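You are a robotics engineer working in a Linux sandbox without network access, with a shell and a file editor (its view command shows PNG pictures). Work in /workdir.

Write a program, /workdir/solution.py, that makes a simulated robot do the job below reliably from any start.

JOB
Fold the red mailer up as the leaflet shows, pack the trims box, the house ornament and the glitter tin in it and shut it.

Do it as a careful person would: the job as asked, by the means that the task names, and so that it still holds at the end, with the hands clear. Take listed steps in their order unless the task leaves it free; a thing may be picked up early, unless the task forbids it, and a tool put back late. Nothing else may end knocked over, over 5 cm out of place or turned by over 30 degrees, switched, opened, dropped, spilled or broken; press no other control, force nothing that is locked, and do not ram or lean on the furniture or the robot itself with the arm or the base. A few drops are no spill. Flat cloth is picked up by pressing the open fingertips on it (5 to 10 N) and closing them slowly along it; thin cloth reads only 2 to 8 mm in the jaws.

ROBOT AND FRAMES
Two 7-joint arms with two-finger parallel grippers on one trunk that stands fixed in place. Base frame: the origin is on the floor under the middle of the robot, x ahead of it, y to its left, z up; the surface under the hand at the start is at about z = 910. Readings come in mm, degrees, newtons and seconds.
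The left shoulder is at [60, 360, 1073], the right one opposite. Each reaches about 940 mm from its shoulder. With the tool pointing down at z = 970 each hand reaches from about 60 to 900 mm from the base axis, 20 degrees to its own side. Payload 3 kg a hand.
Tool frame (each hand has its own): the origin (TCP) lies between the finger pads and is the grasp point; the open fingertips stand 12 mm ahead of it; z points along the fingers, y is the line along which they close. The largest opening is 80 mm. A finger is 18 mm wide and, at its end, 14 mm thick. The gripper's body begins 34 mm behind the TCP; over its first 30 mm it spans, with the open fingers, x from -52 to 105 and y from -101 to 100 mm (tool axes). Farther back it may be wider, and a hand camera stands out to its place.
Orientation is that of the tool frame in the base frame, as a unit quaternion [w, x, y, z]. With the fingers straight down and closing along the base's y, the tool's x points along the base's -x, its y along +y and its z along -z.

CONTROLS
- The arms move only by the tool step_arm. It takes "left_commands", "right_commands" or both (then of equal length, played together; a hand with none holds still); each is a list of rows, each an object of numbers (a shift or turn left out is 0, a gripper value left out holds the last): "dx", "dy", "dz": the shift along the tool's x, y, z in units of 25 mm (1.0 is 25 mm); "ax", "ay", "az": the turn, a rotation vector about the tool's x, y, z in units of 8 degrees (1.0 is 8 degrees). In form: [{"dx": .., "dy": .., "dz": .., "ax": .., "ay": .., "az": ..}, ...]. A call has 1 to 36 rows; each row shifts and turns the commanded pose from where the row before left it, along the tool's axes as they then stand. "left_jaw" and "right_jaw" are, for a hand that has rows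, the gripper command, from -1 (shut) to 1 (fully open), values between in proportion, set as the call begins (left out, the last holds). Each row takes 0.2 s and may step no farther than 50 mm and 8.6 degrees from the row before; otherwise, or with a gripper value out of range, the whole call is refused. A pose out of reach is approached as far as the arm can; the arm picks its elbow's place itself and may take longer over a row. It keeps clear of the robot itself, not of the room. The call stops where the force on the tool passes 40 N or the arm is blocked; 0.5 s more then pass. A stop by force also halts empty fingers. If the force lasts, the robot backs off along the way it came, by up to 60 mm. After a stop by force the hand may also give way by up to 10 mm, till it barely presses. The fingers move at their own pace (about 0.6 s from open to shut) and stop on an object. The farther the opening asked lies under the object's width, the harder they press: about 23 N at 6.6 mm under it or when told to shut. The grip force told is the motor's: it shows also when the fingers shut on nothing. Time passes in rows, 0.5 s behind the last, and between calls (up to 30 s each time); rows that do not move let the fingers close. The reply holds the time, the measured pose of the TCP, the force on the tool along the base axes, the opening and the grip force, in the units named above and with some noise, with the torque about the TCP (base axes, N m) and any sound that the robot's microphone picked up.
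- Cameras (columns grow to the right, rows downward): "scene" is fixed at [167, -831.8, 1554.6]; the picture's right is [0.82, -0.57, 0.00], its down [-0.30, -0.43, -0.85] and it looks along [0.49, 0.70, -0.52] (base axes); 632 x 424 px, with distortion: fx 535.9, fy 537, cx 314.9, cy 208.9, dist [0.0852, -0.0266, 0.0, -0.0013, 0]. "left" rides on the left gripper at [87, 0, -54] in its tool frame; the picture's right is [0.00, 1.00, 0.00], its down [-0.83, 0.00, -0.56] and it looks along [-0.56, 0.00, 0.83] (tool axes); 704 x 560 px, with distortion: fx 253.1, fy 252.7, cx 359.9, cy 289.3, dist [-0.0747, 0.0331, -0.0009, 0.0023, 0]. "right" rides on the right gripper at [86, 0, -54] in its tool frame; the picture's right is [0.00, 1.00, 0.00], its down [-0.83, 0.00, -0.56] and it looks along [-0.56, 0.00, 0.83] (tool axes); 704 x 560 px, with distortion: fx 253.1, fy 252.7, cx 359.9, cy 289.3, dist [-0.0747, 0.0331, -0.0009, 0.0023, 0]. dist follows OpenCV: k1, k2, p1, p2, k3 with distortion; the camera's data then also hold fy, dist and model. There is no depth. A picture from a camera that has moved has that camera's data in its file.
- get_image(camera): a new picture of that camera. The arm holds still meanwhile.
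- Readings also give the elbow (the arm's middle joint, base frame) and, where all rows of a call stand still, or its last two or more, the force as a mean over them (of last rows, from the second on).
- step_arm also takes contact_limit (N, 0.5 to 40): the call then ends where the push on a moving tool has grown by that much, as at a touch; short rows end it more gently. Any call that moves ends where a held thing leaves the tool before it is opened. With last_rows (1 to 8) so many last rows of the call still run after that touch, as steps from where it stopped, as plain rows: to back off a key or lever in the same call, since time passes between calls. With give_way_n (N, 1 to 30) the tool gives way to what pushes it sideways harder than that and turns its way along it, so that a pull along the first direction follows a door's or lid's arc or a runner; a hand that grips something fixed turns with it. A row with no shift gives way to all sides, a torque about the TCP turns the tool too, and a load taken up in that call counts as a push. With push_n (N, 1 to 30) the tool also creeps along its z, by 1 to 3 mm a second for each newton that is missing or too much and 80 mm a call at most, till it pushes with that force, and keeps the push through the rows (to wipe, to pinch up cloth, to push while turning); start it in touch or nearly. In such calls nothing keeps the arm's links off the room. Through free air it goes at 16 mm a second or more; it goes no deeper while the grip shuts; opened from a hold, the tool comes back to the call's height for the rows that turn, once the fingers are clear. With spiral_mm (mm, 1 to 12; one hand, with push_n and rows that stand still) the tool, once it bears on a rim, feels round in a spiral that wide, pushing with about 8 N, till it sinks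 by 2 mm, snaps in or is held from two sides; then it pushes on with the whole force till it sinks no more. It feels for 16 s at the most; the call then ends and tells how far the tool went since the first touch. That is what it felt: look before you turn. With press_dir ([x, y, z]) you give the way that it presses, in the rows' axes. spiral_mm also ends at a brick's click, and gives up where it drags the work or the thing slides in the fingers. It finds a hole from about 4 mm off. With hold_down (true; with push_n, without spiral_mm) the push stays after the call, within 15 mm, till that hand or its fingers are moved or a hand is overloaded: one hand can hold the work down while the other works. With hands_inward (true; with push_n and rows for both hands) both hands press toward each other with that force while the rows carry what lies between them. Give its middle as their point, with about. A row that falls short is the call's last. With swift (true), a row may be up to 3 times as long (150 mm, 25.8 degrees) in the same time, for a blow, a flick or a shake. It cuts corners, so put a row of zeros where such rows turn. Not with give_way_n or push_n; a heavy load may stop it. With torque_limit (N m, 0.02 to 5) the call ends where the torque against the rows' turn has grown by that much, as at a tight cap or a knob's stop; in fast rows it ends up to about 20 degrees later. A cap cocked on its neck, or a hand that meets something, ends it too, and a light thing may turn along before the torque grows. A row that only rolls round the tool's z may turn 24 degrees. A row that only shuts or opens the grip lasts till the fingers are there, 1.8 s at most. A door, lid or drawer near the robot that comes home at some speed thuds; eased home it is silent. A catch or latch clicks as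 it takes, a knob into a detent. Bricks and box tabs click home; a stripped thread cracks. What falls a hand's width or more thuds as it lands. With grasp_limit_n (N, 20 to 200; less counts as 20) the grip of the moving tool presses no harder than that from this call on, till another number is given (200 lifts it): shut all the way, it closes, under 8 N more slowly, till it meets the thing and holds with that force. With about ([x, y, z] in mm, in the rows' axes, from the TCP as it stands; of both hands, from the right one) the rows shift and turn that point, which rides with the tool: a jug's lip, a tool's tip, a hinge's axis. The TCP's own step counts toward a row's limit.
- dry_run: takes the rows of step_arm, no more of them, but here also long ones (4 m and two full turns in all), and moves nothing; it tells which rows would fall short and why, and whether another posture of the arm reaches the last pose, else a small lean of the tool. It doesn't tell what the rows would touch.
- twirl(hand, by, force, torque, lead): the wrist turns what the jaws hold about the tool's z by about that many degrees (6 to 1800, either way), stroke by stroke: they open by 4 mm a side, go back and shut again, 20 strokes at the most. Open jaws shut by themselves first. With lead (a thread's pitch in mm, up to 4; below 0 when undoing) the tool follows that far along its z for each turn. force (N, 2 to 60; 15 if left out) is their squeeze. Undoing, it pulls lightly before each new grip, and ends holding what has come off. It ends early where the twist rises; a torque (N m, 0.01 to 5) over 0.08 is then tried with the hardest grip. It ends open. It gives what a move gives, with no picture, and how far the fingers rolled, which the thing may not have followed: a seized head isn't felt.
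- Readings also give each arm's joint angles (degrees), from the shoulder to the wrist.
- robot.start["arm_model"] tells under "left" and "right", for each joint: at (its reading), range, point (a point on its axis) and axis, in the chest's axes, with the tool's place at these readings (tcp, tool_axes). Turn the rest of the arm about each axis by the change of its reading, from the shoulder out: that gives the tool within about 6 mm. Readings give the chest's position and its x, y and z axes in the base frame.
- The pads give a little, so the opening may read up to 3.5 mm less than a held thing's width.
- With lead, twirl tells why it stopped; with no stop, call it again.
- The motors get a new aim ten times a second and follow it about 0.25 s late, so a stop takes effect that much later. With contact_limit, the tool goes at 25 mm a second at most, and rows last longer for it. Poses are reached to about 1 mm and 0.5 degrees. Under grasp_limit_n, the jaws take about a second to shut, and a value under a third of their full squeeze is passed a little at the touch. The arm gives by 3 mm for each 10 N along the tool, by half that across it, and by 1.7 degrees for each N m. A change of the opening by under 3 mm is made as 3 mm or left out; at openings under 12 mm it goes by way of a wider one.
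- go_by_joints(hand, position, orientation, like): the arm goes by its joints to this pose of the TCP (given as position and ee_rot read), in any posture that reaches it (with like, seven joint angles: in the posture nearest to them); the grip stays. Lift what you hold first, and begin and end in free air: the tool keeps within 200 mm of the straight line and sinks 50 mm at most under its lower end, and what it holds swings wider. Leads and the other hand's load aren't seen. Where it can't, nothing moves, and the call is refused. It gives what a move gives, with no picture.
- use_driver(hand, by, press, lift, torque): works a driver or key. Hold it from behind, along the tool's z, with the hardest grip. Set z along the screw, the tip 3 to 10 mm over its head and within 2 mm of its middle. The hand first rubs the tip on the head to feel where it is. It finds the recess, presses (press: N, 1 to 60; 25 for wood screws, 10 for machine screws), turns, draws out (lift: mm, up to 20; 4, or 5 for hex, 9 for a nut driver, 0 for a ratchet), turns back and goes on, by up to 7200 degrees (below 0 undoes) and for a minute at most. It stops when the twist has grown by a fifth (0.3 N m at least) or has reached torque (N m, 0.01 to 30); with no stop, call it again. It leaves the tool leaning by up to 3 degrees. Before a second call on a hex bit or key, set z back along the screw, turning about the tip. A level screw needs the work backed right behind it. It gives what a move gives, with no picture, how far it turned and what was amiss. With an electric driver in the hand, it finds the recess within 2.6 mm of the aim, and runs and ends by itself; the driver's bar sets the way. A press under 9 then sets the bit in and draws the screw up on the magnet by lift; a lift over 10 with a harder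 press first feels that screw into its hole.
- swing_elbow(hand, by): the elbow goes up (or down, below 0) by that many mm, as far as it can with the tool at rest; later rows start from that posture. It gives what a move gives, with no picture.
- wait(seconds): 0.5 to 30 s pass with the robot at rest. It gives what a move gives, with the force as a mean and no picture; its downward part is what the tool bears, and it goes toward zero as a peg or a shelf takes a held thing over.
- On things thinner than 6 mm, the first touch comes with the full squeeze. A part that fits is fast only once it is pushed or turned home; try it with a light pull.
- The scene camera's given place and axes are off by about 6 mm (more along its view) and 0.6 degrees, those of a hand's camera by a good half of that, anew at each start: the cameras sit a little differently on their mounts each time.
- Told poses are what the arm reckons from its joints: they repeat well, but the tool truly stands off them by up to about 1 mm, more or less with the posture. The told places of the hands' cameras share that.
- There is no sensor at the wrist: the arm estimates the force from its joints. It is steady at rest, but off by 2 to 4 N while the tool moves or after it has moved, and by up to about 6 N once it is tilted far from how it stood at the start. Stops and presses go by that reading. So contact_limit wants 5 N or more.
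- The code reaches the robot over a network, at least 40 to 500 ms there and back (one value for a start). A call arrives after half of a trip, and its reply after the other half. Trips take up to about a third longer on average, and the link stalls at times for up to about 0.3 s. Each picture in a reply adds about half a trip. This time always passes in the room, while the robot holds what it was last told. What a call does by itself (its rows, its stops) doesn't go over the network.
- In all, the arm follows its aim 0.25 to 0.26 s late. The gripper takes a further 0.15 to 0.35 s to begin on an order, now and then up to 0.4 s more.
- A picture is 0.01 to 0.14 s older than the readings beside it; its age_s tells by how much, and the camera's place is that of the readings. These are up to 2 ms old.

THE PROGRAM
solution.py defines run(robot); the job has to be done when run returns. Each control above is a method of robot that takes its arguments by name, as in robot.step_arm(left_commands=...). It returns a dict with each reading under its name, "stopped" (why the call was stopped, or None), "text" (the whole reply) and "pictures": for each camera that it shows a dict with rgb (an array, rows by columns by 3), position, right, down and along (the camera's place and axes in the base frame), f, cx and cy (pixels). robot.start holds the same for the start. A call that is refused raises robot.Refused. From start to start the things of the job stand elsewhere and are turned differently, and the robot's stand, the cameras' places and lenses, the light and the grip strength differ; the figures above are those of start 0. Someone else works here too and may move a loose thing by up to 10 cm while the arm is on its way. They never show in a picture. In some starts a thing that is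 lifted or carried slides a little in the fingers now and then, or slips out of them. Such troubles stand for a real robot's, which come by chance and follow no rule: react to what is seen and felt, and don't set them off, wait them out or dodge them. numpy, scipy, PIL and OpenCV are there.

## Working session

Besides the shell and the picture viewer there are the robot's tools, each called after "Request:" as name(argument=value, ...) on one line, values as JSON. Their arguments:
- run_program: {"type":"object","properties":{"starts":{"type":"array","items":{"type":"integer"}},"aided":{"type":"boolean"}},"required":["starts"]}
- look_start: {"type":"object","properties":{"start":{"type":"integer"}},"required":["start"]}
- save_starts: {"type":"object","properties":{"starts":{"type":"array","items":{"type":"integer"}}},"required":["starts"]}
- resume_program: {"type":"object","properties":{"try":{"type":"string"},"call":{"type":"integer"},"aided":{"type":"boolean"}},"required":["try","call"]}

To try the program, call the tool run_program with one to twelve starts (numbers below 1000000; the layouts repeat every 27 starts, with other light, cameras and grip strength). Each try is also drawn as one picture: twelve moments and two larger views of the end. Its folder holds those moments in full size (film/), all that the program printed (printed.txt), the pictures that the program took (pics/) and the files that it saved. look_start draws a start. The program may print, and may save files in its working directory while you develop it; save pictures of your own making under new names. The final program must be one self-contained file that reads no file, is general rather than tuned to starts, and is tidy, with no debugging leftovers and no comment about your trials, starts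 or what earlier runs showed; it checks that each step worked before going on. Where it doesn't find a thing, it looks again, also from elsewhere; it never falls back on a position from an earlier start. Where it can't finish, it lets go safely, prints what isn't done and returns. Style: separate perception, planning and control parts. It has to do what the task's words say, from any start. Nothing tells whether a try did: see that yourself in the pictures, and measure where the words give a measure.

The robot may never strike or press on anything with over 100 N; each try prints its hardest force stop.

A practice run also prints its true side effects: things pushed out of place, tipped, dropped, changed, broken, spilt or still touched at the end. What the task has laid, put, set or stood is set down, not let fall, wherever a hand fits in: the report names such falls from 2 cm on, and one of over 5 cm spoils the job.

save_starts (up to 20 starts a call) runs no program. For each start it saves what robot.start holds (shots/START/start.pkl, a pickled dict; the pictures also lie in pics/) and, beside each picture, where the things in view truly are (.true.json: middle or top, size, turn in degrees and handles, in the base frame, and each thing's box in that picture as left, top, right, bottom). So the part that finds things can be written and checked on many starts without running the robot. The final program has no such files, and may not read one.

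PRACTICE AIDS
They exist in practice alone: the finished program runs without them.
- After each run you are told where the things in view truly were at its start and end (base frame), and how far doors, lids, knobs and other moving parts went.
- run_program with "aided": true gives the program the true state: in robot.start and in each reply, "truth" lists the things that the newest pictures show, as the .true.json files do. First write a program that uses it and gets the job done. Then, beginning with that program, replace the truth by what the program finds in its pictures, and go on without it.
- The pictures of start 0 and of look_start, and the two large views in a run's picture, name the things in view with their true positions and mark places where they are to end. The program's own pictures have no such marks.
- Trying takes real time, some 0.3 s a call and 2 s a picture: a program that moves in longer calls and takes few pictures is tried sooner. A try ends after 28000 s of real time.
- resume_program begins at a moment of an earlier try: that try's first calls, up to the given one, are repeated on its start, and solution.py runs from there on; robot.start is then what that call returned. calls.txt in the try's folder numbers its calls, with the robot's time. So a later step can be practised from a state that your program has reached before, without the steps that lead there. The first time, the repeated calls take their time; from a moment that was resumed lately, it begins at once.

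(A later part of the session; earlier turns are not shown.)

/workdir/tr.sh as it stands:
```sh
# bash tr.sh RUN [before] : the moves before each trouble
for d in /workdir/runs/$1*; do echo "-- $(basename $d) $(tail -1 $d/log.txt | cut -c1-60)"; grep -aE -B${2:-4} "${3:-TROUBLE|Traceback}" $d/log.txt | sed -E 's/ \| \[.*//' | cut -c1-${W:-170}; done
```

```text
start 111: the program ran to its end; ended at 1078 s after 667 calls; force stops 0; side effects: none; picture: runs/151_start111/film.png
truly, at the start (base frame, mm): red mailer middle [544.0, 33.0, 911.0], turned -87.0 degrees; trims box middle [801.0, -124.0, 919.0], turned 152.0 degrees; red mailer inside top [548.0, 33.0, 913.0], turned -87.0 degrees; house ornament middle [611.0, -285.0, 919.0], turned -99.0 degrees; glitter tin middle [794.0, -245.0, 919.0], turned 31.0 degrees; window wall middle [442.0, -390.0, 949.0], turned -135.0 degrees; red mailer left back ear middle [625.0, 156.0, 911.0], turned to 0.0 degrees (shut 90.0, open 0.0); red mailer left wall top middle [536.0, 202.0, 911.0], turned to 0.0 degrees (shut 90.0, open 0.0); red mailer left outer wall middle [538.0, 165.0, 911.0], turned to -0.0 degrees (shut 90.0, open 0.0); red mailer left inner wall middle [534.0, 239.0, 911.0], turned to 0.0 degrees (shut 90.0, open 0.0); window wall middle [472.0, -420.0, 949.0], turned -135.0 degrees; snowy tree middle [565.0, -357.0, 957.0], turned -90.0 degrees; red door gable middle [502.0, -450.0, 975.0], turned -135.0 degrees; red mailer right inner wall middle [555.0, -174.0, 911.0], turned to 0.0 degrees (shut 90.0, open 0.0); red mailer left lid wing middle [713.0, 153.0, 911.0], turned to 0.0 degrees (shut 90.0, open 0.0); red mailer right wall top middle [553.0, -137.0, 911.0], turned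 to 0.0 degrees (shut 90.0, open 0.0)
truly, at the end (base frame, mm): red mailer right wall top middle [555.0, -14.0, 980.0], turned to 89.0 degrees (shut 90.0, open 0.0); red mailer left wall top middle [553.0, 177.0, 980.0], turned to 90.2 degrees (shut 90.0, open 0.0); red mailer right front ear middle [525.0, -14.0, 944.0], turned to 89.5 degrees (shut 90.0, open 0.0); red mailer right lid wing middle [557.0, -5.0, 953.0], turned to 91.2 degrees (shut 90.0, open 0.0); red mailer left lid wing middle [555.0, 168.0, 953.0], turned to 90.7 degrees (shut 90.0, open 0.0); red mailer right outer wall middle [555.0, -17.0, 946.0], turned to 89.6 degrees (shut 90.0, open 0.0); red mailer left outer wall middle [553.0, 180.0, 946.0], turned to 89.6 degrees (shut 90.0, open 0.0); red mailer right inner wall middle [555.0, -10.0, 946.0], turned to 90.4 degrees (shut 90.0, open 0.0); red mailer left inner wall middle [554.0, 173.0, 946.0], turned to 89.2 degrees (shut 90.0, open 0.0); red mailer lid middle [555.0, 81.0, 978.0], turned to 90.8 degrees (shut 90.0, open 0.0); red mailer front wall middle [500.0, 81.0, 945.0], turned to 89.3 degrees (shut 90.0, open 0.0); red mailer tuck flap middle [503.0, 81.0, 945.0], turned to 88.8 degrees (shut 90.0, open 0.0); dishwasher tablet middle [620.0, 360.0, 917.0], turned -66.0 degrees; dishwasher tablet middle [635.0, 420.0, 917.0], turned -78.0 degrees; dishwasher program dial middle [453.0, 315.0, 797.0], turned to 0.0 degrees (shut 0.0, open 240.0); window wall middle [442.0, -390.0, 949.0], turned -135.0 degrees
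truly, parts that move: red mailer left back ear turns from 90 (shut) to 0 (open) degrees: 0 at the start, -27.3 to 130.7 on the way, 89.5 at the end; red mailer left wall top turns from 90 (shut) to 0 (open) degrees: 0 at the start, 0 to 99.4 on the way, 90.2 at the end; red mailer left outer wall turns from 90 (shut) to 0 (open) degrees: -0 at the start, -0 to 90.4 on the way, 89.6 at the end; red mailer left inner wall turns from 90 (shut) to 0 (open) degrees: 0 at the start, 0 to 106.6 on the way, 89.2 at the end; red mailer right inner wall turns from 90 (shut) to 0 (open) degrees: 0 at the start, 0 to 110.2 on the way, 90.4 at the end; red mailer left lid wing turns from 90 (shut) to 0 (open) degrees: 0 at the start, -1.1 to 169.5 on the way, 90.7 at the end; red mailer right wall top turns from 90 (shut) to 0 (open) degrees: 0 at the start, -0.6 to 98.7 on the way, 89 at the end; red mailer right outer wall turns from 90 (shut) to 0 (open) degrees: -0 at the start, -1.8 to 90.1 on the way, 89.6 at the end
Trying to pack the house ornament: the thing left the fingers.

start 112: the program ran to its end; ended at 992 s after 598 calls; force stops 0; side effects: none; picture: runs/151_start112/film.png
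truly, at the start (base frame, mm): red mailer middle [636.0, 121.0, 911.0], turned -96.0 degrees; trims box middle [799.0, -124.0, 919.0], turned -98.0 degrees; red mailer inside top [640.0, 120.0, 913.0], turned -96.0 degrees; house ornament middle [598.0, -211.0, 919.0], turned -33.0 degrees; glitter tin middle [725.0, -208.0, 919.0], turned -158.0 degrees; red mailer left wall top middle [654.0, 290.0, 911.0], turned to 0.0 degrees (shut 90.0, open 0.0); red mailer left outer wall middle [650.0, 252.0, 911.0], turned to -0.0 degrees (shut 90.0, open 0.0); red mailer left inner wall middle [658.0, 326.0, 911.0], turned to 0.0 degrees (shut 90.0, open 0.0); red mailer left front ear middle [562.0, 248.0, 911.0], turned to -0.0 degrees (shut 90.0, open 0.0); red door gable middle [552.0, -400.0, 975.0], turned -135.0 degrees; red mailer left back ear middle [734.0, 230.0, 911.0], turned to 0.0 degrees (shut 90.0, open 0.0); window wall middle [522.0, -370.0, 949.0], turned -135.0 degrees; blue window gable middle [581.0, -429.0, 975.0], turned -135.0 degrees; window wall middle [492.0, -340.0, 949.0], turned -135.0 degrees; dishwasher tablet middle [670.0, 410.0, 917.0], turned -66.0 degrees; snowy tree middle [615.0, -307.0, 957.0], turned -90.0 degrees
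truly, at the end (base frame, mm): red mailer right wall top middle [576.0, 6.0, 980.0], turned to 88.6 degrees (shut 90.0, open 0.0); red mailer left wall top middle [575.0, 196.0, 979.0], turned to 93.1 degrees (shut 90.0, open 0.0); red mailer right front ear middle [546.0, 6.0, 944.0], turned to 89.5 degrees (shut 90.0, open 0.0); red mailer left front ear middle [545.0, 196.0, 944.0], turned to 89.5 degrees (shut 90.0, open 0.0); red mailer right lid wing middle [578.0, 15.0, 953.0], turned to 91.3 degrees (shut 90.0, open 0.0); red mailer left lid wing middle [576.0, 188.0, 953.0], turned to 91.4 degrees (shut 90.0, open 0.0); red mailer right outer wall middle [576.0, 3.0, 946.0], turned to 89.6 degrees (shut 90.0, open 0.0); red mailer left outer wall middle [575.0, 200.0, 946.0], turned to 89.6 degrees (shut 90.0, open 0.0); red mailer right inner wall middle [576.0, 10.0, 946.0], turned to 90.8 degrees (shut 90.0, open 0.0); red mailer left inner wall middle [575.0, 193.0, 946.0], turned to 86.3 degrees (shut 90.0, open 0.0); red mailer lid middle [576.0, 101.0, 978.0], turned to 90.6 degrees (shut 90.0, open 0.0); red mailer front wall middle [521.0, 101.0, 945.0], turned to 89.2 degrees (shut 90.0, open 0.0); red mailer tuck flap middle [524.0, 101.0, 946.0], turned to 89.0 degrees (shut 90.0, open 0.0); dishwasher tablet middle [670.0, 410.0, 917.0], turned -66.0 degrees; window wall middle [492.0, -340.0, 949.0], turned -135.0 degrees; snowy tree middle [615.0, -307.0, 957.0], turned -90.0 degrees
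truly, parts that move: red mailer left wall top turns from 90 (shut) to 0 (open) degrees: 0 at the start, 0 to 99.1 on the way, 93.1 at the end; red mailer left outer wall turns from 90 (shut) to 0 (open) degrees: -0 at the start, -0 to 90.4 on the way, 89.6 at the end; red mailer left inner wall turns from 90 (shut) to 0 (open) degrees: 0 at the start, 0 to 103.8 on the way, 86.3 at the end; red mailer left front ear turns from 90 (shut) to 0 (open) degrees: -0 at the start, -28.5 to 123.4 on the way, 89.5 at the end; red mailer left back ear turns from 90 (shut) to 0 (open) degrees: 0 at the start, -24.7 to 132.9 on the way, 89.5 at the end; red mailer right wall top turns from 90 (shut) to 0 (open) degrees: 0 at the start, -0.4 to 99 on the way, 88.6 at the end; red mailer right outer wall turns from 90 (shut) to 0 (open) degrees: -0 at the start, -1.1 to 90.4 on the way, 89.6 at the end; red mailer right inner wall turns from 90 (shut) to 0 (open) degrees: 0 at the start, 0 to 110.8 on the way, 90.8 at the end

start 113: the program ran to its end; ended at 1140 s after 752 calls; force stops 0; side effects: none; picture: runs/151_start113/film.png
truly, at the start (base frame, mm): red mailer middle [684.0, 62.0, 911.0], turned 21.0 degrees; trims box middle [745.0, -137.0, 919.0], turned 99.0 degrees; red mailer inside top [682.0, 66.0, 913.0], turned 21.0 degrees; house ornament middle [531.0, -139.0, 919.0], turned -147.0 degrees; glitter tin middle [637.0, -220.0, 919.0], turned 6.0 degrees; blue window gable middle [531.0, -429.0, 975.0], turned -135.0 degrees; red door gable middle [502.0, -400.0, 975.0], turned -135.0 degrees; snowy tree middle [618.0, -360.0, 957.0], turned -90.0 degrees; window wall middle [472.0, -370.0, 949.0], turned -135.0 degrees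; snowy tree middle [565.0, -307.0, 957.0], turned -90.0 degrees; window wall middle [442.0, -340.0, 949.0], turned -135.0 degrees; red mailer lid middle [622.0, 225.0, 911.0], turned to -0.0 degrees (shut 90.0, open 0.0); red mailer back wall middle [652.0, 145.0, 911.0], turned to -0.0 degrees (shut 90.0, open 0.0); wall holder middle [487.0, -385.0, 919.0], turned -135.0 degrees; red mailer right lid wing middle [727.0, 265.0, 911.0], turned to 0.0 degrees (shut 90.0, open 0.0); red mailer right back ear middle [764.0, 186.0, 911.0], turned to 0.0 degrees (shut 90.0, open 0.0)
truly, at the end (base frame, mm): red mailer right wall top middle [560.0, 6.0, 980.0], turned to 88.5 degrees (shut 90.0, open 0.0); red mailer left wall top middle [560.0, 196.0, 980.0], turned to 89.0 degrees (shut 90.0, open 0.0); red mailer right front ear middle [530.0, 6.0, 944.0], turned to 89.5 degrees (shut 90.0, open 0.0); red mailer left front ear middle [530.0, 196.0, 944.0], turned to 89.5 degrees (shut 90.0, open 0.0); red mailer right lid wing middle [562.0, 14.0, 952.0], turned to 91.0 degrees (shut 90.0, open 0.0); red mailer right outer wall middle [560.0, 3.0, 946.0], turned to 89.6 degrees (shut 90.0, open 0.0); red mailer left lid wing middle [562.0, 188.0, 952.0], turned to 90.5 degrees (shut 90.0, open 0.0); red mailer right inner wall middle [560.0, 10.0, 946.0], turned to 90.9 degrees (shut 90.0, open 0.0); red mailer left outer wall middle [560.0, 200.0, 946.0], turned to 89.6 degrees (shut 90.0, open 0.0); red mailer left inner wall middle [560.0, 192.0, 946.0], turned to 90.4 degrees (shut 90.0, open 0.0); red mailer lid middle [560.0, 101.0, 977.0], turned to 91.4 degrees (shut 90.0, open 0.0); red mailer front wall middle [506.0, 101.0, 945.0], turned to 89.3 degrees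 (shut 90.0, open 0.0); dishwasher tablet middle [620.0, 410.0, 917.0], turned -66.0 degrees; window wall middle [442.0, -340.0, 949.0], turned -135.0 degrees; snowy tree middle [565.0, -307.0, 957.0], turned -90.0 degrees; dishwasher tablet middle [635.0, 470.0, 917.0], turned -78.0 degrees
truly, parts that move: red mailer lid turns from 90 (shut) to 0 (open) degrees: -0 at the start, -6.7 to 91.4 on the way, 91.4 at the end; red mailer back wall turns from 90 (shut) to 0 (open) degrees: -0 at the start, -0.1 to 147.7 on the way, 91.1 at the end; red mailer right lid wing turns from 90 (shut) to 0 (open) degrees: 0 at the start, -1.3 to 172 on the way, 91 at the end; red mailer right back ear turns from 90 (shut) to 0 (open) degrees: 0 at the start, -24.9 to 133.1 on the way, 89.5 at the end; red mailer left front ear turns from 90 (shut) to 0 (open) degrees: -0 at the start, -27.9 to 126.7 on the way, 89.5 at the end; red mailer tuck flap turns from 90 (shut) to 0 (open) degrees: -0 at the start, -0 to 108.6 on the way, 88.2 at the end; red mailer left outer wall turns from 90 (shut) to 0 (open) degrees: -0 at the start, -0.4 to 90.4 on the way, 89.6 at the end; red mailer front wall turns from 90 (shut) to 0 (open) degrees: 0 at the start, 0 to 147.4 on the way, 89.3 at the end
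Trying to raise the back wall: the left hand missed the card.

start 114: the program ran to its end; ended at 545 s after 370 calls; force stops 0; side effects: none; picture: runs/151_start114/film.png
truly, at the start (base frame, mm): red mailer middle [607.0, 73.0, 911.0], turned 34.0 degrees; trims box middle [734.0, -160.0, 919.0], turned -176.0 degrees; red mailer inside top [605.0, 76.0, 913.0], turned 34.0 degrees; house ornament middle [606.0, -186.0, 919.0], turned 161.0 degrees; glitter tin middle [870.0, -53.0, 919.0], turned 12.0 degrees; window wall middle [442.0, -340.0, 949.0], turned -135.0 degrees; window wall middle [472.0, -370.0, 949.0], turned -135.0 degrees; red door gable middle [502.0, -400.0, 975.0], turned -135.0 degrees; red mailer right lid wing middle [603.0, 280.0, 911.0], turned to 0.0 degrees (shut 90.0, open 0.0); red mailer right back ear middle [658.0, 211.0, 911.0], turned to 0.0 degrees (shut 90.0, open 0.0); snowy tree middle [565.0, -307.0, 957.0], turned -90.0 degrees; blue window gable middle [531.0, -430.0, 975.0], turned -135.0 degrees; red mailer lid middle [510.0, 218.0, 911.0], turned to -0.0 degrees (shut 90.0, open 0.0); red mailer back wall middle [558.0, 146.0, 911.0], turned to -0.0 degrees (shut 90.0, open 0.0); red mailer right outer wall middle [717.0, 147.0, 911.0], turned to -0.0 degrees (shut 90.0, open 0.0); red mailer right wall top middle [748.0, 167.0, 911.0], turned to 0.0 degrees (shut 90.0, open 0.0)
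truly, at the end (base frame, mm): red mailer middle [419.0, 45.0, 911.0], turned -67.0 degrees; trims box middle [734.0, -160.0, 919.0], turned -176.0 degrees; red mailer inside top [423.0, 47.0, 913.0], turned -67.0 degrees; house ornament middle [719.0, -280.0, 919.0], turned -179.0 degrees; glitter tin middle [870.0, -53.0, 919.0], turned 12.0 degrees; red mailer left lid wing middle [535.0, 217.0, 912.0], turned to 0.0 degrees (shut 90.0, open 0.0); red mailer right wall top middle [486.0, -111.0, 912.0], turned to 0.2 degrees (shut 90.0, open 0.0); red mailer right outer wall middle [471.0, -77.0, 912.0], turned to 0.0 degrees (shut 90.0, open 0.0); red mailer left back ear middle [452.0, 189.0, 912.0], turned to 0.1 degrees (shut 90.0, open 0.0); red mailer right inner wall middle [500.0, -145.0, 912.0], turned to -0.0 degrees (shut 90.0, open 0.0); red mailer right back ear middle [545.0, -30.0, 912.0], turned to 0.2 degrees (shut 90.0, open 0.0); red mailer right front ear middle [386.0, -98.0, 911.0], turned to -0.1 degrees (shut 90.0, open 0.0); red mailer lid middle [580.0, 114.0, 912.0], turned to -0.0 degrees (shut 90.0, open 0.0); red mailer back wall middle [500.0, 80.0, 912.0], turned to -0.1 degrees (shut 90.0, open 0.0); red mailer left outer wall middle [367.0, 167.0, 911.0], turned to -0.6 degrees (shut 90.0, open 0.0); red mailer right lid wing middle [623.0, 11.0, 912.0], turned to 0.1 degrees (shut 90.0, open 0.0)
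truly, parts that move: red mailer right lid wing turns from 90 (shut) to 0 (open) degrees: 0 at the start, 0 to 0.1 on the way, 0.1 at the end; red mailer right back ear turns from 90 (shut) to 0 (open) degrees: 0 at the start, 0 to 0.2 on the way, 0.2 at the end; red mailer lid turns from 90 (shut) to 0 (open) degrees: -0 at the start, -0 to -0 on the way, -0 at the end; red mailer back wall turns from 90 (shut) to 0 (open) degrees: -0 at the start, -0.1 to -0 on the way, -0.1 at the end; red mailer right outer wall turns from 90 (shut) to 0 (open) degrees: -0 at the start, -0 to 0.1 on the way, 0 at the end; red mailer right wall top turns from 90 (shut) to 0 (open) degrees: 0 at the start, 0 to 0.2 on the way, 0.2 at the end; red mailer left front ear turns from 90 (shut) to 0 (open) degrees: -0 at the start, -0.1 to -0 on the way, 0 at the end; red mailer left outer wall turns from 90 (shut) to 0 (open) degrees: -0 at the start, -0.6 to -0 on the way, -0.6 at the end
Trying to lay the blank out: the blank can't be slid from where it lies.
Trying to lay the blank out: the blank can't be slid from where it lies.
Trying to lay the blank out: the blank can't be slid from where it lies.
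Trying to lay the blank out: the blank can't be slid from where it lies.
Trying to lay the blank out: the blank can't be slid from where it lies.
Trying to lay the blank out: the blank can't be slid from where it lies.
Trying to lay the blank out: the blank can't be slid from where it lies.

start 115: the program ran to its end; ended at 1154 s after 694 calls; force stops 0; side effects: none; picture: runs/151_start115/film.png
truly, at the start (base frame, mm): red mailer middle [662.0, 98.0, 911.0], turned -70.0 degrees; trims box middle [624.0, -204.0, 919.0], turned -88.0 degrees; red mailer inside top [666.0, 100.0, 913.0], turned -70.0 degrees; house ornament middle [511.0, -281.0, 919.0], turned 54.0 degrees; glitter tin middle [800.0, -138.0, 919.0], turned -178.0 degrees; window wall middle [442.0, -390.0, 949.0], turned -135.0 degrees; window wall middle [472.0, -420.0, 949.0], turned -135.0 degrees; red door gable middle [502.0, -450.0, 975.0], turned -135.0 degrees; snowy tree middle [565.0, -357.0, 957.0], turned -90.0 degrees; red mailer left front ear middle [540.0, 181.0, 911.0], turned to -0.0 degrees (shut 90.0, open 0.0); blue window gable middle [531.0, -480.0, 975.0], turned -135.0 degrees; wall holder middle [487.0, -435.0, 919.0], turned -135.0 degrees; red mailer front wall middle [580.0, 69.0, 911.0], turned to 0.0 degrees (shut 90.0, open 0.0); red mailer left outer wall middle [617.0, 223.0, 911.0], turned to -0.0 degrees (shut 90.0, open 0.0); snowy tree middle [618.0, -410.0, 957.0], turned -90.0 degrees; red mailer left wall top middle [605.0, 258.0, 911.0], turned to 0.0 degrees (shut 90.0, open 0.0)
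truly, at the end (base frame, mm): red mailer right wall top middle [564.0, 3.0, 980.0], turned to 88.8 degrees (shut 90.0, open 0.0); red mailer left wall top middle [557.0, 193.0, 980.0], turned to 89.3 degrees (shut 90.0, open 0.0); red mailer right front ear middle [534.0, 2.0, 944.0], turned to 89.5 degrees (shut 90.0, open 0.0); red mailer right lid wing middle [565.0, 12.0, 953.0], turned to 92.8 degrees (shut 90.0, open 0.0); red mailer left lid wing middle [559.0, 185.0, 953.0], turned to 91.3 degrees (shut 90.0, open 0.0); red mailer right outer wall middle [564.0, 0.0, 946.0], turned to 89.6 degrees (shut 90.0, open 0.0); red mailer left outer wall middle [557.0, 197.0, 946.0], turned to 89.6 degrees (shut 90.0, open 0.0); red mailer right inner wall middle [564.0, 7.0, 946.0], turned to 90.6 degrees (shut 90.0, open 0.0); red mailer left inner wall middle [558.0, 189.0, 946.0], turned to 90.1 degrees (shut 90.0, open 0.0); red mailer lid middle [561.0, 98.0, 978.0], turned to 90.5 degrees (shut 90.0, open 0.0); red mailer front wall middle [506.0, 96.0, 945.0], turned to 89.2 degrees (shut 90.0, open 0.0); red mailer tuck flap middle [509.0, 96.0, 946.0], turned to 89.2 degrees (shut 90.0, open 0.0); red mailer back wall middle [614.0, 100.0, 946.0], turned to 91.1 degrees (shut 90.0, open 0.0); dishwasher tablet middle [620.0, 360.0, 917.0], turned -66.0 degrees; dishwasher tablet middle [635.0, 420.0, 917.0], turned -78.0 degrees; dishwasher program dial middle [453.0, 315.0, 797.0], turned to 0.0 degrees (shut 0.0, open 240.0)
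truly, parts that move: red mailer left front ear turns from 90 (shut) to 0 (open) degrees: -0 at the start, -28.9 to 124.6 on the way, 89.5 at the end; red mailer front wall turns from 90 (shut) to 0 (open) degrees: 0 at the start, 0 to 147.7 on the way, 89.2 at the end; red mailer left outer wall turns from 90 (shut) to 0 (open) degrees: -0 at the start, -0 to 90.4 on the way, 89.6 at the end; red mailer left wall top turns from 90 (shut) to 0 (open) degrees: 0 at the start, 0 to 99 on the way, 89.3 at the end; red mailer right front ear turns from 90 (shut) to 0 (open) degrees: -0 at the start, -28.9 to 126.2 on the way, 89.5 at the end; red mailer left inner wall turns from 90 (shut) to 0 (open) degrees: 0 at the start, 0 to 109.9 on the way, 90.1 at the end; red mailer right outer wall turns from 90 (shut) to 0 (open) degrees: -0 at the start, -2.6 to 90.4 on the way, 89.6 at the end; red mailer left back ear turns from 90 (shut) to 0 (open) degrees: 0 at the start, -27.4 to 133.4 on the way, 89.5 at the end
The right hand met something beside the house ornament.

start 116: the program ran to its end; ended at 1042 s after 701 calls; force stops 0; side effects: none; picture: runs/151_start116/film.png
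truly, at the start (base frame, mm): red mailer middle [592.0, 110.0, 911.0], turned -81.0 degrees; trims box middle [813.0, -120.0, 919.0], turned -32.0 degrees; red mailer inside top [596.0, 110.0, 913.0], turned -81.0 degrees; house ornament middle [565.0, -229.0, 919.0], turned 170.0 degrees; glitter tin middle [659.0, -187.0, 919.0], turned 65.0 degrees; red mailer left back ear middle [658.0, 241.0, 911.0], turned to 0.0 degrees (shut 90.0, open 0.0); red mailer left outer wall middle [570.0, 240.0, 911.0], turned to -0.0 degrees (shut 90.0, open 0.0); red mailer left wall top middle [564.0, 277.0, 911.0], turned to 0.0 degrees (shut 90.0, open 0.0); red mailer left inner wall middle [558.0, 314.0, 911.0], turned to 0.0 degrees (shut 90.0, open 0.0); red mailer left lid wing middle [745.0, 249.0, 911.0], turned to 0.0 degrees (shut 90.0, open 0.0); red mailer back wall middle [679.0, 124.0, 911.0], turned to -0.0 degrees (shut 90.0, open 0.0); red mailer left front ear middle [487.0, 213.0, 911.0], turned to -0.0 degrees (shut 90.0, open 0.0); red door gable middle [552.0, -400.0, 975.0], turned -135.0 degrees; blue window gable middle [581.0, -430.0, 975.0], turned -135.0 degrees; dishwasher tablet middle [670.0, 410.0, 917.0], turned -66.0 degrees; red mailer lid middle [764.0, 138.0, 911.0], turned to -0.0 degrees (shut 90.0, open 0.0)
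truly, at the end (base frame, mm): red mailer right wall top middle [572.0, 3.0, 980.0], turned to 87.9 degrees (shut 90.0, open 0.0); red mailer left wall top middle [570.0, 194.0, 980.0], turned to 89.2 degrees (shut 90.0, open 0.0); red mailer right front ear middle [542.0, 3.0, 944.0], turned to 89.5 degrees (shut 90.0, open 0.0); red mailer left front ear middle [539.0, 193.0, 944.0], turned to 89.5 degrees (shut 90.0, open 0.0); red mailer right lid wing middle [574.0, 12.0, 952.0], turned to 91.0 degrees (shut 90.0, open 0.0); red mailer left lid wing middle [571.0, 185.0, 952.0], turned to 90.9 degrees (shut 90.0, open 0.0); red mailer right outer wall middle [572.0, 0.0, 946.0], turned to 89.6 degrees (shut 90.0, open 0.0); red mailer left outer wall middle [570.0, 197.0, 946.0], turned to 89.6 degrees (shut 90.0, open 0.0); red mailer right inner wall middle [572.0, 7.0, 946.0], turned to 91.5 degrees (shut 90.0, open 0.0); red mailer left inner wall middle [570.0, 190.0, 946.0], turned to 90.2 degrees (shut 90.0, open 0.0); red mailer lid middle [571.0, 99.0, 978.0], turned to 91.0 degrees (shut 90.0, open 0.0); red mailer front wall middle [517.0, 98.0, 945.0], turned to 89.2 degrees (shut 90.0, open 0.0); red mailer tuck flap middle [520.0, 98.0, 945.0], turned to 88.6 degrees (shut 90.0, open 0.0); window wall middle [492.0, -340.0, 949.0], turned -135.0 degrees; dishwasher tablet middle [670.0, 410.0, 917.0], turned -66.0 degrees; snowy tree middle [615.0, -307.0, 957.0], turned -90.0 degrees
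truly, parts that move: red mailer left back ear turns from 90 (shut) to 0 (open) degrees: 0 at the start, -24.9 to 135.3 on the way, 89.5 at the end; red mailer left outer wall turns from 90 (shut) to 0 (open) degrees: -0 at the start, -0.1 to 90.4 on the way, 89.6 at the end; red mailer left wall top turns from 90 (shut) to 0 (open) degrees: 0 at the start, 0 to 99.4 on the way, 89.2 at the end; red mailer left inner wall turns from 90 (shut) to 0 (open) degrees: 0 at the start, -0.1 to 110.2 on the way, 90.2 at the end; red mailer left lid wing turns from 90 (shut) to 0 (open) degrees: 0 at the start, -0.8 to 172 on the way, 90.9 at the end; red mailer back wall turns from 90 (shut) to 0 (open) degrees: -0 at the start, -0.1 to 147.7 on the way, 91.1 at the end; red mailer left front ear turns from 90 (shut) to 0 (open) degrees: -0 at the start, -27.6 to 126.4 on the way, 89.5 at the end; red mailer lid turns from 90 (shut) to 0 (open) degrees: -0 at the start, -7.1 to 91 on the way, 91 at the end

start 117: the program ran to its end; ended at 1096 s after 712 calls; force stops 0; side effects: tablet was pushed out of place; picture: runs/151_start117/film.png
truly, at the start (base frame, mm): red mailer middle [557.0, 134.0, 911.0], turned -87.0 degrees; trims box middle [806.0, -61.0, 919.0], turned -106.0 degrees; red mailer inside top [561.0, 134.0, 913.0], turned -87.0 degrees; house ornament middle [693.0, -179.0, 919.0], turned 176.0 degrees; glitter tin middle [803.0, -163.0, 919.0], turned -135.0 degrees; snowy tree middle [618.0, -310.0, 957.0], turned -90.0 degrees; snowy tree middle [565.0, -257.0, 957.0], turned -90.0 degrees; red door gable middle [502.0, -350.0, 975.0], turned -135.0 degrees; blue window gable middle [531.0, -380.0, 975.0], turned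 -135.0 degrees; red mailer left front ear middle [463.0, 248.0, 911.0], turned to -0.0 degrees (shut 90.0, open 0.0); window wall middle [472.0, -320.0, 949.0], turned -135.0 degrees; red mailer left outer wall middle [549.0, 266.0, 911.0], turned to -0.0 degrees (shut 90.0, open 0.0); red mailer left wall top middle [547.0, 304.0, 911.0], turned to 0.0 degrees (shut 90.0, open 0.0); window wall middle [442.0, -290.0, 949.0], turned -135.0 degrees; red mailer front wall middle [469.0, 129.0, 911.0], turned to -0.0 degrees (shut 90.0, open 0.0); red mailer left inner wall middle [545.0, 340.0, 911.0], turned to 0.0 degrees (shut 90.0, open 0.0)
truly, at the end (base frame, mm): red mailer left wall top middle [559.0, 194.0, 980.0], turned to 89.9 degrees (shut 90.0, open 0.0); red mailer right wall top middle [559.0, 4.0, 980.0], turned to 88.4 degrees (shut 90.0, open 0.0); red mailer right front ear middle [529.0, 4.0, 944.0], turned to 89.5 degrees (shut 90.0, open 0.0); red mailer left lid wing middle [561.0, 185.0, 952.0], turned to 91.1 degrees (shut 90.0, open 0.0); red mailer right lid wing middle [561.0, 12.0, 952.0], turned to 90.3 degrees (shut 90.0, open 0.0); red mailer left outer wall middle [559.0, 197.0, 946.0], turned to 89.6 degrees (shut 90.0, open 0.0); red mailer right outer wall middle [559.0, 0.0, 946.0], turned to 89.6 degrees (shut 90.0, open 0.0); red mailer left inner wall middle [559.0, 190.0, 946.0], turned to 89.5 degrees (shut 90.0, open 0.0); red mailer right inner wall middle [559.0, 7.0, 946.0], turned to 91.0 degrees (shut 90.0, open 0.0); red mailer lid middle [560.0, 99.0, 978.0], turned to 91.1 degrees (shut 90.0, open 0.0); red mailer front wall middle [505.0, 99.0, 945.0], turned to 89.3 degrees (shut 90.0, open 0.0); red mailer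 tuck flap middle [508.0, 99.0, 945.0], turned to 88.6 degrees (shut 90.0, open 0.0); window wall middle [442.0, -290.0, 949.0], turned -135.0 degrees; red mailer back wall middle [613.0, 99.0, 946.0], turned to 91.1 degrees (shut 90.0, open 0.0); snowy tree middle [565.0, -257.0, 957.0], turned -90.0 degrees; window wall middle [472.0, -320.0, 949.0], turned -135.0 degrees
truly, parts that move: red mailer left front ear turns from 90 (shut) to 0 (open) degrees: -0 at the start, -26.3 to 124.3 on the way, 89.5 at the end; red mailer left outer wall turns from 90 (shut) to 0 (open) degrees: -0 at the start, -0.1 to 90.4 on the way, 89.6 at the end; red mailer left wall top turns from 90 (shut) to 0 (open) degrees: 0 at the start, 0 to 99 on the way, 89.9 at the end; red mailer front wall turns from 90 (shut) to 0 (open) degrees: -0 at the start, -0 to 146.5 on the way, 89.3 at the end; red mailer left inner wall turns from 90 (shut) to 0 (open) degrees: 0 at the start, 0 to 110.2 on the way, 89.5 at the end; red mailer right outer wall turns from 90 (shut) to 0 (open) degrees: -0 at the start, -2.1 to 90.4 on the way, 89.6 at the end; red mailer right wall top turns from 90 (shut) to 0 (open) degrees: 0 at the start, -0.6 to 98.1 on the way, 88.4 at the end; red mailer left back ear turns from 90 (shut) to 0 (open) degrees: 0 at the start, -31.3 to 133.3 on the way, 89.5 at the end
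Trying to roll the left wall in: the left wall's tabs didn't click home.

start 118: the program ran to its end; ended at 944 s after 643 calls; force stops 0; side effects: none; picture: runs/151_start118/film.png
truly, at the start (base frame, mm): red mailer middle [644.0, 163.0, 911.0], turned -100.0 degrees; trims box middle [775.0, -152.0, 919.0], turned -19.0 degrees; red mailer inside top [648.0, 163.0, 913.0], turned -100.0 degrees; house ornament middle [576.0, -144.0, 919.0], turned -101.0 degrees; glitter tin middle [681.0, -134.0, 919.0], turned -9.0 degrees; red mailer front wall middle [558.0, 178.0, 911.0], turned to 0.0 degrees (shut 90.0, open 0.0); window wall middle [492.0, -290.0, 949.0], turned -135.0 degrees; red mailer right front ear middle [539.0, 61.0, 911.0], turned to -0.0 degrees (shut 90.0, open 0.0); window wall middle [522.0, -320.0, 949.0], turned -135.0 degrees; red door gable middle [552.0, -350.0, 975.0], turned -135.0 degrees; red mailer left front ear middle [579.0, 295.0, 911.0], turned to -0.0 degrees (shut 90.0, open 0.0); snowy tree middle [615.0, -257.0, 957.0], turned -90.0 degrees; red mailer right outer wall middle [622.0, 33.0, 911.0], turned to -0.0 degrees (shut 90.0, open 0.0); blue window gable middle [581.0, -379.0, 975.0], turned -135.0 degrees; wall holder middle [537.0, -335.0, 919.0], turned -135.0 degrees; red mailer left outer wall middle [666.0, 294.0, 911.0], turned to -0.0 degrees (shut 90.0, open 0.0)
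truly, at the end (base frame, mm): red mailer right wall top middle [578.0, 5.0, 980.0], turned to 88.6 degrees (shut 90.0, open 0.0); red mailer left wall top middle [576.0, 196.0, 980.0], turned to 90.2 degrees (shut 90.0, open 0.0); red mailer right front ear middle [548.0, 5.0, 944.0], turned to 89.5 degrees (shut 90.0, open 0.0); red mailer right lid wing middle [580.0, 14.0, 952.0], turned to 90.9 degrees (shut 90.0, open 0.0); red mailer right outer wall middle [578.0, 2.0, 946.0], turned to 89.6 degrees (shut 90.0, open 0.0); red mailer left lid wing middle [578.0, 187.0, 952.0], turned to 90.3 degrees (shut 90.0, open 0.0); red mailer right inner wall middle [578.0, 9.0, 946.0], turned to 90.8 degrees (shut 90.0, open 0.0); red mailer left outer wall middle [576.0, 199.0, 946.0], turned to 89.6 degrees (shut 90.0, open 0.0); red mailer left inner wall middle [576.0, 192.0, 946.0], turned to 89.2 degrees (shut 90.0, open 0.0); red mailer lid middle [577.0, 101.0, 977.0], turned to 91.4 degrees (shut 90.0, open 0.0); red mailer front wall middle [523.0, 100.0, 945.0], turned to 89.3 degrees (shut 90.0, open 0.0); window wall middle [492.0, -290.0, 949.0], turned -135.0 degrees; red mailer back wall middle [631.0, 101.0, 946.0], turned to 91.1 degrees (shut 90.0, open 0.0); snowy tree middle [615.0, -257.0, 957.0], turned -90.0 degrees; window wall middle [522.0, -320.0, 949.0], turned -135.0 degrees; red door gable middle [552.0, -350.0, 975.0], turned -135.0 degrees
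truly, parts that move: red mailer front wall turns from 90 (shut) to 0 (open) degrees: 0 at the start, 0 to 147.5 on the way, 89.3 at the end; red mailer right front ear turns from 90 (shut) to 0 (open) degrees: -0 at the start, -27.9 to 125 on the way, 89.5 at the end; red mailer left front ear turns from 90 (shut) to 0 (open) degrees: -0 at the start, -27.9 to 123.7 on the way, 89.5 at the end; red mailer right outer wall turns from 90 (shut) to 0 (open) degrees: -0 at the start, -0.3 to 90.4 on the way, 89.6 at the end; red mailer left outer wall turns from 90 (shut) to 0 (open) degrees: -0 at the start, -0.7 to 90.4 on the way, 89.6 at the end; red mailer right wall top turns from 90 (shut) to 0 (open) degrees: 0 at the start, -0.6 to 98.3 on the way, 88.6 at the end; red mailer right inner wall turns from 90 (shut) to 0 (open) degrees: 0 at the start, 0 to 109.1 on the way, 90.8 at the end; red mailer left wall top turns from 90 (shut) to 0 (open) degrees: 0 at the start, 0 to 99.3 on the way, 90.2 at the end

start 119: the program ran to its end; ended at 1267 s after 741 calls; force stops 0; side effects: none; picture: runs/151_start119/film.png
truly, at the start (base frame, mm): red mailer middle [644.0, 201.0, 911.0], turned -108.0 degrees; trims box middle [756.0, -109.0, 919.0], turned 145.0 degrees; red mailer inside top [648.0, 200.0, 913.0], turned -108.0 degrees; house ornament middle [542.0, -160.0, 919.0], turned -127.0 degrees; glitter tin middle [477.0, 35.0, 919.0], turned -19.0 degrees; red mailer front wall middle [560.0, 228.0, 911.0], turned to 0.0 degrees (shut 90.0, open 0.0); red mailer left front ear middle [598.0, 341.0, 911.0], turned to -0.0 degrees (shut 90.0, open 0.0); red mailer left outer wall middle [684.0, 327.0, 911.0], turned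 to -0.0 degrees (shut 90.0, open 0.0); red mailer left wall top middle [696.0, 363.0, 911.0], turned to 0.0 degrees (shut 90.0, open 0.0); window wall middle [442.0, -290.0, 949.0], turned -135.0 degrees; dishwasher tablet middle [620.0, 460.0, 917.0], turned -66.0 degrees; red mailer right front ear middle [525.0, 114.0, 911.0], turned to -0.0 degrees (shut 90.0, open 0.0); window wall middle [472.0, -320.0, 949.0], turned -135.0 degrees; red door gable middle [502.0, -350.0, 975.0], turned -135.0 degrees; red mailer left inner wall middle [707.0, 398.0, 911.0], turned to 0.0 degrees (shut 90.0, open 0.0); snowy tree middle [565.0, -257.0, 957.0], turned -90.0 degrees
truly, at the end (base frame, mm): red mailer right wall top middle [561.0, 4.0, 980.0], turned to 88.4 degrees (shut 90.0, open 0.0); red mailer left wall top middle [560.0, 194.0, 980.0], turned to 89.5 degrees (shut 90.0, open 0.0); red mailer right front ear middle [531.0, 4.0, 944.0], turned to 89.5 degrees (shut 90.0, open 0.0); red mailer left front ear middle [529.0, 194.0, 944.0], turned to 89.5 degrees (shut 90.0, open 0.0); red mailer right lid wing middle [563.0, 13.0, 952.0], turned to 92.4 degrees (shut 90.0, open 0.0); red mailer right outer wall middle [561.0, 1.0, 946.0], turned to 89.6 degrees (shut 90.0, open 0.0); red mailer left lid wing middle [561.0, 185.0, 952.0], turned to 91.9 degrees (shut 90.0, open 0.0); red mailer left outer wall middle [560.0, 198.0, 946.0], turned to 89.6 degrees (shut 90.0, open 0.0); red mailer right inner wall middle [561.0, 8.0, 946.0], turned to 91.0 degrees (shut 90.0, open 0.0); red mailer left inner wall middle [560.0, 190.0, 946.0], turned to 89.9 degrees (shut 90.0, open 0.0); red mailer lid middle [561.0, 99.0, 977.0], turned to 91.3 degrees (shut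 90.0, open 0.0); red mailer front wall middle [506.0, 99.0, 945.0], turned to 89.3 degrees (shut 90.0, open 0.0); window wall middle [442.0, -290.0, 949.0], turned -135.0 degrees; snowy tree middle [565.0, -257.0, 957.0], turned -90.0 degrees; window wall middle [472.0, -320.0, 949.0], turned -135.0 degrees; red door gable middle [502.0, -350.0, 975.0], turned -135.0 degrees
truly, parts that move: red mailer front wall turns from 90 (shut) to 0 (open) degrees: 0 at the start, 0 to 147.7 on the way, 89.3 at the end; red mailer left front ear turns from 90 (shut) to 0 (open) degrees: -0 at the start, -28.9 to 122.5 on the way, 89.5 at the end; red mailer left outer wall turns from 90 (shut) to 0 (open) degrees: -0 at the start, -0 to 90.3 on the way, 89.6 at the end; red mailer left wall top turns from 90 (shut) to 0 (open) degrees: 0 at the start, 0 to 98.9 on the way, 89.5 at the end; red mailer right front ear turns from 90 (shut) to 0 (open) degrees: -0 at the start, -28.9 to 127.5 on the way, 89.5 at the end; red mailer left inner wall turns from 90 (shut) to 0 (open) degrees: 0 at the start, 0 to 106.2 on the way, 89.9 at the end; red mailer right wall top turns from 90 (shut) to 0 (open) degrees: 0 at the start, -0.6 to 98.8 on the way, 88.4 at the end; red mailer right outer wall turns from 90 (shut) to 0 (open) degrees: -0 at the start, -1.8 to 90.4 on the way, 89.6 at the end
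Trying to lay the blank out: the thing left the fingers.
```

```bash
cd /workdir; grep -avE "stand_by|glance" runs/151_start114/log.txt | sed -E 's/ \| \[.*//' | cut -c1-190 | head -70
```

```text
== 0 find the mailer and the things call 0 t=0
  .#2 t=4 overlook>travel:1807 r p[ 557  -40 1136] F[-1  1  0] w80.0 g0 l p[ 557  261 1136] F[3 0 0] w80.0 g0 
  .#6 t=8 overlook>travel:1807 r p[ 416  -12 1105] F[0 3 2] w80.0 g0 l p[ 416  233 1104] F[2 2 1] w80.0 g0 
  .#10 t=13 overlook>travel:1807 r p[ 567 -137 1144] F[-1  1  0] w80.0 g0 l p[ 566  358 1144] F[ 2  0 -1] w80.0 g0 
 #13 calibrate 0.00 [607  74  34] err [ 0.1  1.4 -0.1]
== 1 lay the blank out call 19 t=22
  .#24 t=39 pick_up>come_over:1920 r p[ 614 -164 1020] F[1 0 0] w70.0 g0 
 #25 house ornament True [ 605 -186  162] err (array([-0.7,  0.2,  0. ,  0.5]), 0) [-146.  -215.6    9. ]
  .#27 t=42 pick_up>grip:1958 r p[ 610 -173  957] F[0 1 2] w70.0 g0 
 #28 house ornament True [ 605 -187  162] err (array([-1.2, -0.9,  0. ,  1.3]), 0) [-146.  -215.6    9. ]
  .#29 t=44 pick_up>grip:1960 r p[ 608 -179  926] F[0 1 1] w70.0 g0 
  .#30 t=46 pick_up>grip:1961 r p[ 608 -178  926] F[-1  1  1] w49.4 g30  HELD[5.  0.3 8.1] tilt 0
  .#31 MOVED house ornament [ 606 -185  919  161] -> [ 607 -181  951  161    0] since 30
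  .#31 t=48 pick_up>grip:1962 r p[ 609 -174  957] F[1 0 0] w49.4 g31  HELD[ 6.  -0.1  8.1] tilt 0
  .#35 MOVED house ornament [ 607 -181  951  161] -> [ 720 -274  952  180    0] since 31
  .#35 t=52 park>carry:2025 r p[ 720 -267  958] F[0 0 1] w49.4 g31  HELD[ 5.2 -0.3  7.6] tilt 0
  .#36 MOVED house ornament [ 720 -274  952  180] -> [ 719 -279  919 -180    0] since 35
  .#36 t=54 lay_out>park:2040 r p[ 719 -272  926] F[0 0 2] w49.4 g31  HELD[5.1 0.5 8.3] tilt 0
  .#37 t=55 lay_out>park:2041 r p[ 719 -272  927] F[0 0 2] w70.4 g0 
  .#39 t=57 park>come_over:1920 r p[ 718 -258 1019] F[0 0 0] w70.4 g0 
 #40 house ornament True [ 718 -280 -179] err (array([-1. , -0.1,  0. , -0.2]), 0) [-104.5 -356.6    9. ]
  .#42 t=62 overlook>travel:1807 r p[ 563  -30 1136] F[-1  1  1] w70.4 g0 l p[ 562  271 1135] F[ 1  0 -2] w80.0 g0 
  .#47 t=68 lay_out>slide:2092 r p[534 -58 984] F[0 1 1] w30.4 g0 l p[714 200 985] F[1 2 0] w29.8 g0 
 #49 check slide 0.72 [-0.8 -2.1  0.1] true [ 0.1 -1.3  0.2]
  .#50 t=71 lay_out>slide:2096 r p[533 -58 930] F[-1 -1  1] w30.4 g0 l p[713 200 930] F[1 1 1] w29.8 g0 
  .#51 t=72 lay_out>slide:2097 r p[534 -59 924] F[-1  0  2] w30.4 g1 l p[713 201 924] F[1 2 3] w29.6 g0 
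  .#52 t=73 lay_out>slide:2098 r p[535 -54 924] F[-1 -3  4] w30.5 g1 l p[712 196 924] F[3 3 4] w29.6 g0 
  .#54 MOVED red mailer [607  73 911  34] -> [588  67 911  26   0] since 52
  .#54 t=75 lay_out>slide:2100 r p[496 -49 924] F[0 0 4] w30.4 g0 l p[709 170 924] F[1 2 2] w29.8 g0 
 #56 check lay_out 0.69 [2.6 0.8 0.8] true [1.4 1.5 1. ]
  .#58 MOVED red mailer [588  67 911  26] -> [561  56 912  14   0] since 56
  .#58 t=78 lay_out>slide:2100 r p[447 -38 924] F[-1 -2  4] w30.2 g0 l p[700 132 924] F[3 5 2] w29.9 g0 
 #60 check lay_out 0.67 [ 2.4 -0.   0.6] true [1.9 0.3 0.8]
  .#61 t=80 lay_out>slide:2104 r p[446 -39 929] F[0 0 1] w30.4 g0 l p[700 133 930] F[ 2  0 -1] w29.8 g0 
  .#62 t=81 lay_out>slide:2106 r p[446 -39 984] F[1 0 0] w30.4 g0 l p[701 134 985] F[ 2  0 -1] w29.8 g0 
  .#64 t=86 overlook>travel:1807 r p[ 532  -42 1135] F[-1  1  2] w30.4 g0 l p[ 533  261 1135] F[ 2  1 -1] w29.8 g0 
  .#69 t=90 lay_out>slide:2092 r p[707  22 985] F[0 0 0] w30.4 g0 l p[435 263 987] F[0 1 1] w29.8 g0 
 #71 check slide 0.74 [ 0.3 -1.2 -0. ] true [ 0.5 -0.8  0.4]
  .#73 t=92 lay_out>slide:2096 r p[707  21 930] F[-1  0  1] w30.4 g0 l p[434 263 932] F[1 1 0] w29.8 g0 
  .#74 t=93 lay_out>slide:2097 r p[707  21 924] F[-1  0  2] w30.5 g0 l p[434 263 927] F[0 1 3] w29.6 g0 
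  .#75 t=94 lay_out>slide:2098 r p[703  23 924] F[ 3 -2  4] w30.6 g0 l p[439 260 927] F[-2  2  4] w29.8 g0 
  .#77 MOVED red mailer [561  56 912  13] -> [545  51 912   4   0] since 75
  .#77 t=96 lay_out>slide:2100 r p[680  -4 924] F[ 4 -1  3] w30.6 g1 l p[456 270 927] F[-2  2  4] w30.0 g1 
 #79 check lay_out 0.70 [ 1.4  3.3 -0.4] true [ 0.9  0.3 -0.8]
  .#81 MOVED red mailer [545  51 912   4] -> [529  46 912  -5   0] since 79
  .#81 t=99 lay_out>slide:2100 r p[654 -29 924] F[3 0 3] w30.6 g1 l p[476 276 927] F[-3  1  2] w30.0 g1 
 #83 check lay_out 0.83 [ 1.   3.1 -0.5] true [ 0.3  0.1 -0.9]
  .#85 MOVED red mailer [529  46 911  -5] -> [514  43 911 -13   0] since 83
  .#85 t=102 lay_out>slide:2100 r p[626 -50 924] F[2 0 4] w30.6 g1 l p[496 278 927] F[-4  3  5] w30.0 g1 
 #87 check lay_out 0.85 [ 2.1  2.9 -0.4] true [ 0.7  0.5 -0.1]
  .#88 t=104 lay_out>slide:2104 r p[626 -51 930] F[ 0 -1  0] w30.4 g0 l p[496 279 933] F[ 0  1 -1] w29.8 g0 
  .#90 t=105 lay_out>slide:2106 r p[626 -51 985] F[-1  0  0] w30.4 g0 l p[496 279 988] F[1 1 0] w29.8 g0 
  .#92 t=109 overlook>travel:1807 r p[ 511  -53 1135] F[0 0 1] w30.4 g0 l p[ 512  246 1135] F[0 2 1] w29.8 g0 
  .#97 t=115 lay_out>slide:2092 r p[658 -36 985] F[0 1 0] w30.4 g0 l p[471 273 984] F[ 1  2 -1] w29.8 g0 
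 #99 check slide 0.70 [-0.  -1.4 -0.5] true [-0.2 -1.3 -0.5]
  .#100 t=117 lay_out>slide:2096 r p[657 -37 930] F[-1  0  2] w30.4 g0 l p[470 272 930] F[1 2 0] w29.8 g0 
  .#101 t=118 lay_out>slide:2097 r p[657 -38 924] F[-1  0  4] w30.4 g0 l p[470 272 924] F[2 1 3] w29.8 g0 
  .#102 t=119 lay_out>slide:2098 r p[655 -34 924] F[ 1 -2  2] w30.6 g1 l p[472 269 925] F[-3  7  4] w29.6 g0 
  .#104 MOVED red mailer [515  43 911 -14] -> [485  42 911 -26   0] since 102
  .#104 t=122 lay_out>slide:2100 r p[605 -62 924] F[2 0 4] w30.4 g0 l p[488 269 924] F[-2  4  3] w29.8 g0 
 #106 check lay_out 0.74 [ 1.3  0.3 -1. ] true [ 1.3  0.5 -0.8]
  .#108 MOVED red mailer [485  42 911 -26] -> [456  41 911 -40   0] since 106
  .#108 t=128 lay_out>slide:2100 r p[546 -90 924] F[2 0 4] w30.4 g0 l p[517 260 924] F[-2  7  8] w29.6 g0 
 #110 check lay_out 0.80 [ 1.2  0.2 -1. ] true [ 0.6  0.1 -0.2]
  .#112 MOVED red mailer [456  41 911 -40] -> [434  42 911 -55   0] since 110
  .#112 t=131 lay_out>slide:2100 r p[ 488 -107  925] F[ 1 -1  2] w30.5 g0 l p[549 239 924] F[-1  5  8] w29.8 g1 
 #114 check lay_out 0.71 [ 1.  -0.3 -1. ] true [ 0.1 -1.  -0.5]
  .#116 MOVED red mailer [434  42 911 -55] -> [419  46 911 -67   0] since 114
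  .#116 t=134 lay_out>slide:2100 r p[ 442 -112  925] F[1 0 0] w30.4 g0 l p[570 215 924] F[-1  5  5] w29.8 g1 
 #118 check lay_out 0.74 [ 0.4 -0.5 -0.9] true [ 0.2 -1.2 -0.8]
```

```bash
cd /workdir; grep -aE -B2 -A2 "MOVED dishw" runs/151_start117/log.txt | sed -E 's/ \| \[.*//' | cut -c1-210 | head -40; grep -a "^== " runs/151_start117/log.txt; W=190 bash tr.sh 151_start115 7
```

```text
== 0 find the mailer and the things call 0 t=0
== 1 lay the blank out call 19 t=23
== 2 raise the front wall call 43 t=57
== 3 raise the back wall call 84 t=125
== 4 fold the left ears in call 151 t=246
== 5 fold the right ears in call 213 t=323
== 6 roll the right wall in call 260 t=389
== 7 roll the left wall in call 316 t=472
== TROUBLE #369 the left wall's tabs didn't click home
== 8 pack the trims box call 458 t=695
== 9 pack the house ornament call 519 t=790
== 10 pack the glitter tin call 552 t=837
== 11 fold the lid's wings call 581 t=880
== 12 fold the tuck flap call 650 t=986
== 13 shut the lid call 682 t=1039
== END call 712 t=1095
-- 151_start115 == END call 694 t=1153
  .#473 t=775 stand_by>travel:1807 l p[ 430  391 1200] F[-1  0  0] w29.6 g0 
  .#476 t=780 pick_up>come_over:1920 r p[ 509 -276 1021] F[-2  0  0] w69.7 g0 
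 #477 house ornament True [ 511 -278   54] err (array([-0. ,  2.8,  0. ,  0. ]), 0) [379.9 -60.3   9. ]
  .#479 t=784 pick_up>grip:1958 r p[ 512 -279  959] F[-2  0  0] w69.7 g0 
 #480 house ornament True [ 510 -277   55] err (array([-0.7,  3.6,  0. ,  0.7]), 0) [379.9 -60.3   9. ]
  .#481 t=787 pick_up>grip:1960 r p[ 514 -280  943] F[-1 -1  0] w69.7 g0 
  #481 pick_up>grip:1960 stopped in row 4 (right hand): the force on the tool changed by as much as was asked; the commanded pose now l
== TROUBLE #481 stopped in row 4 (right hand): the force on the tool changed by as much as was asked
```

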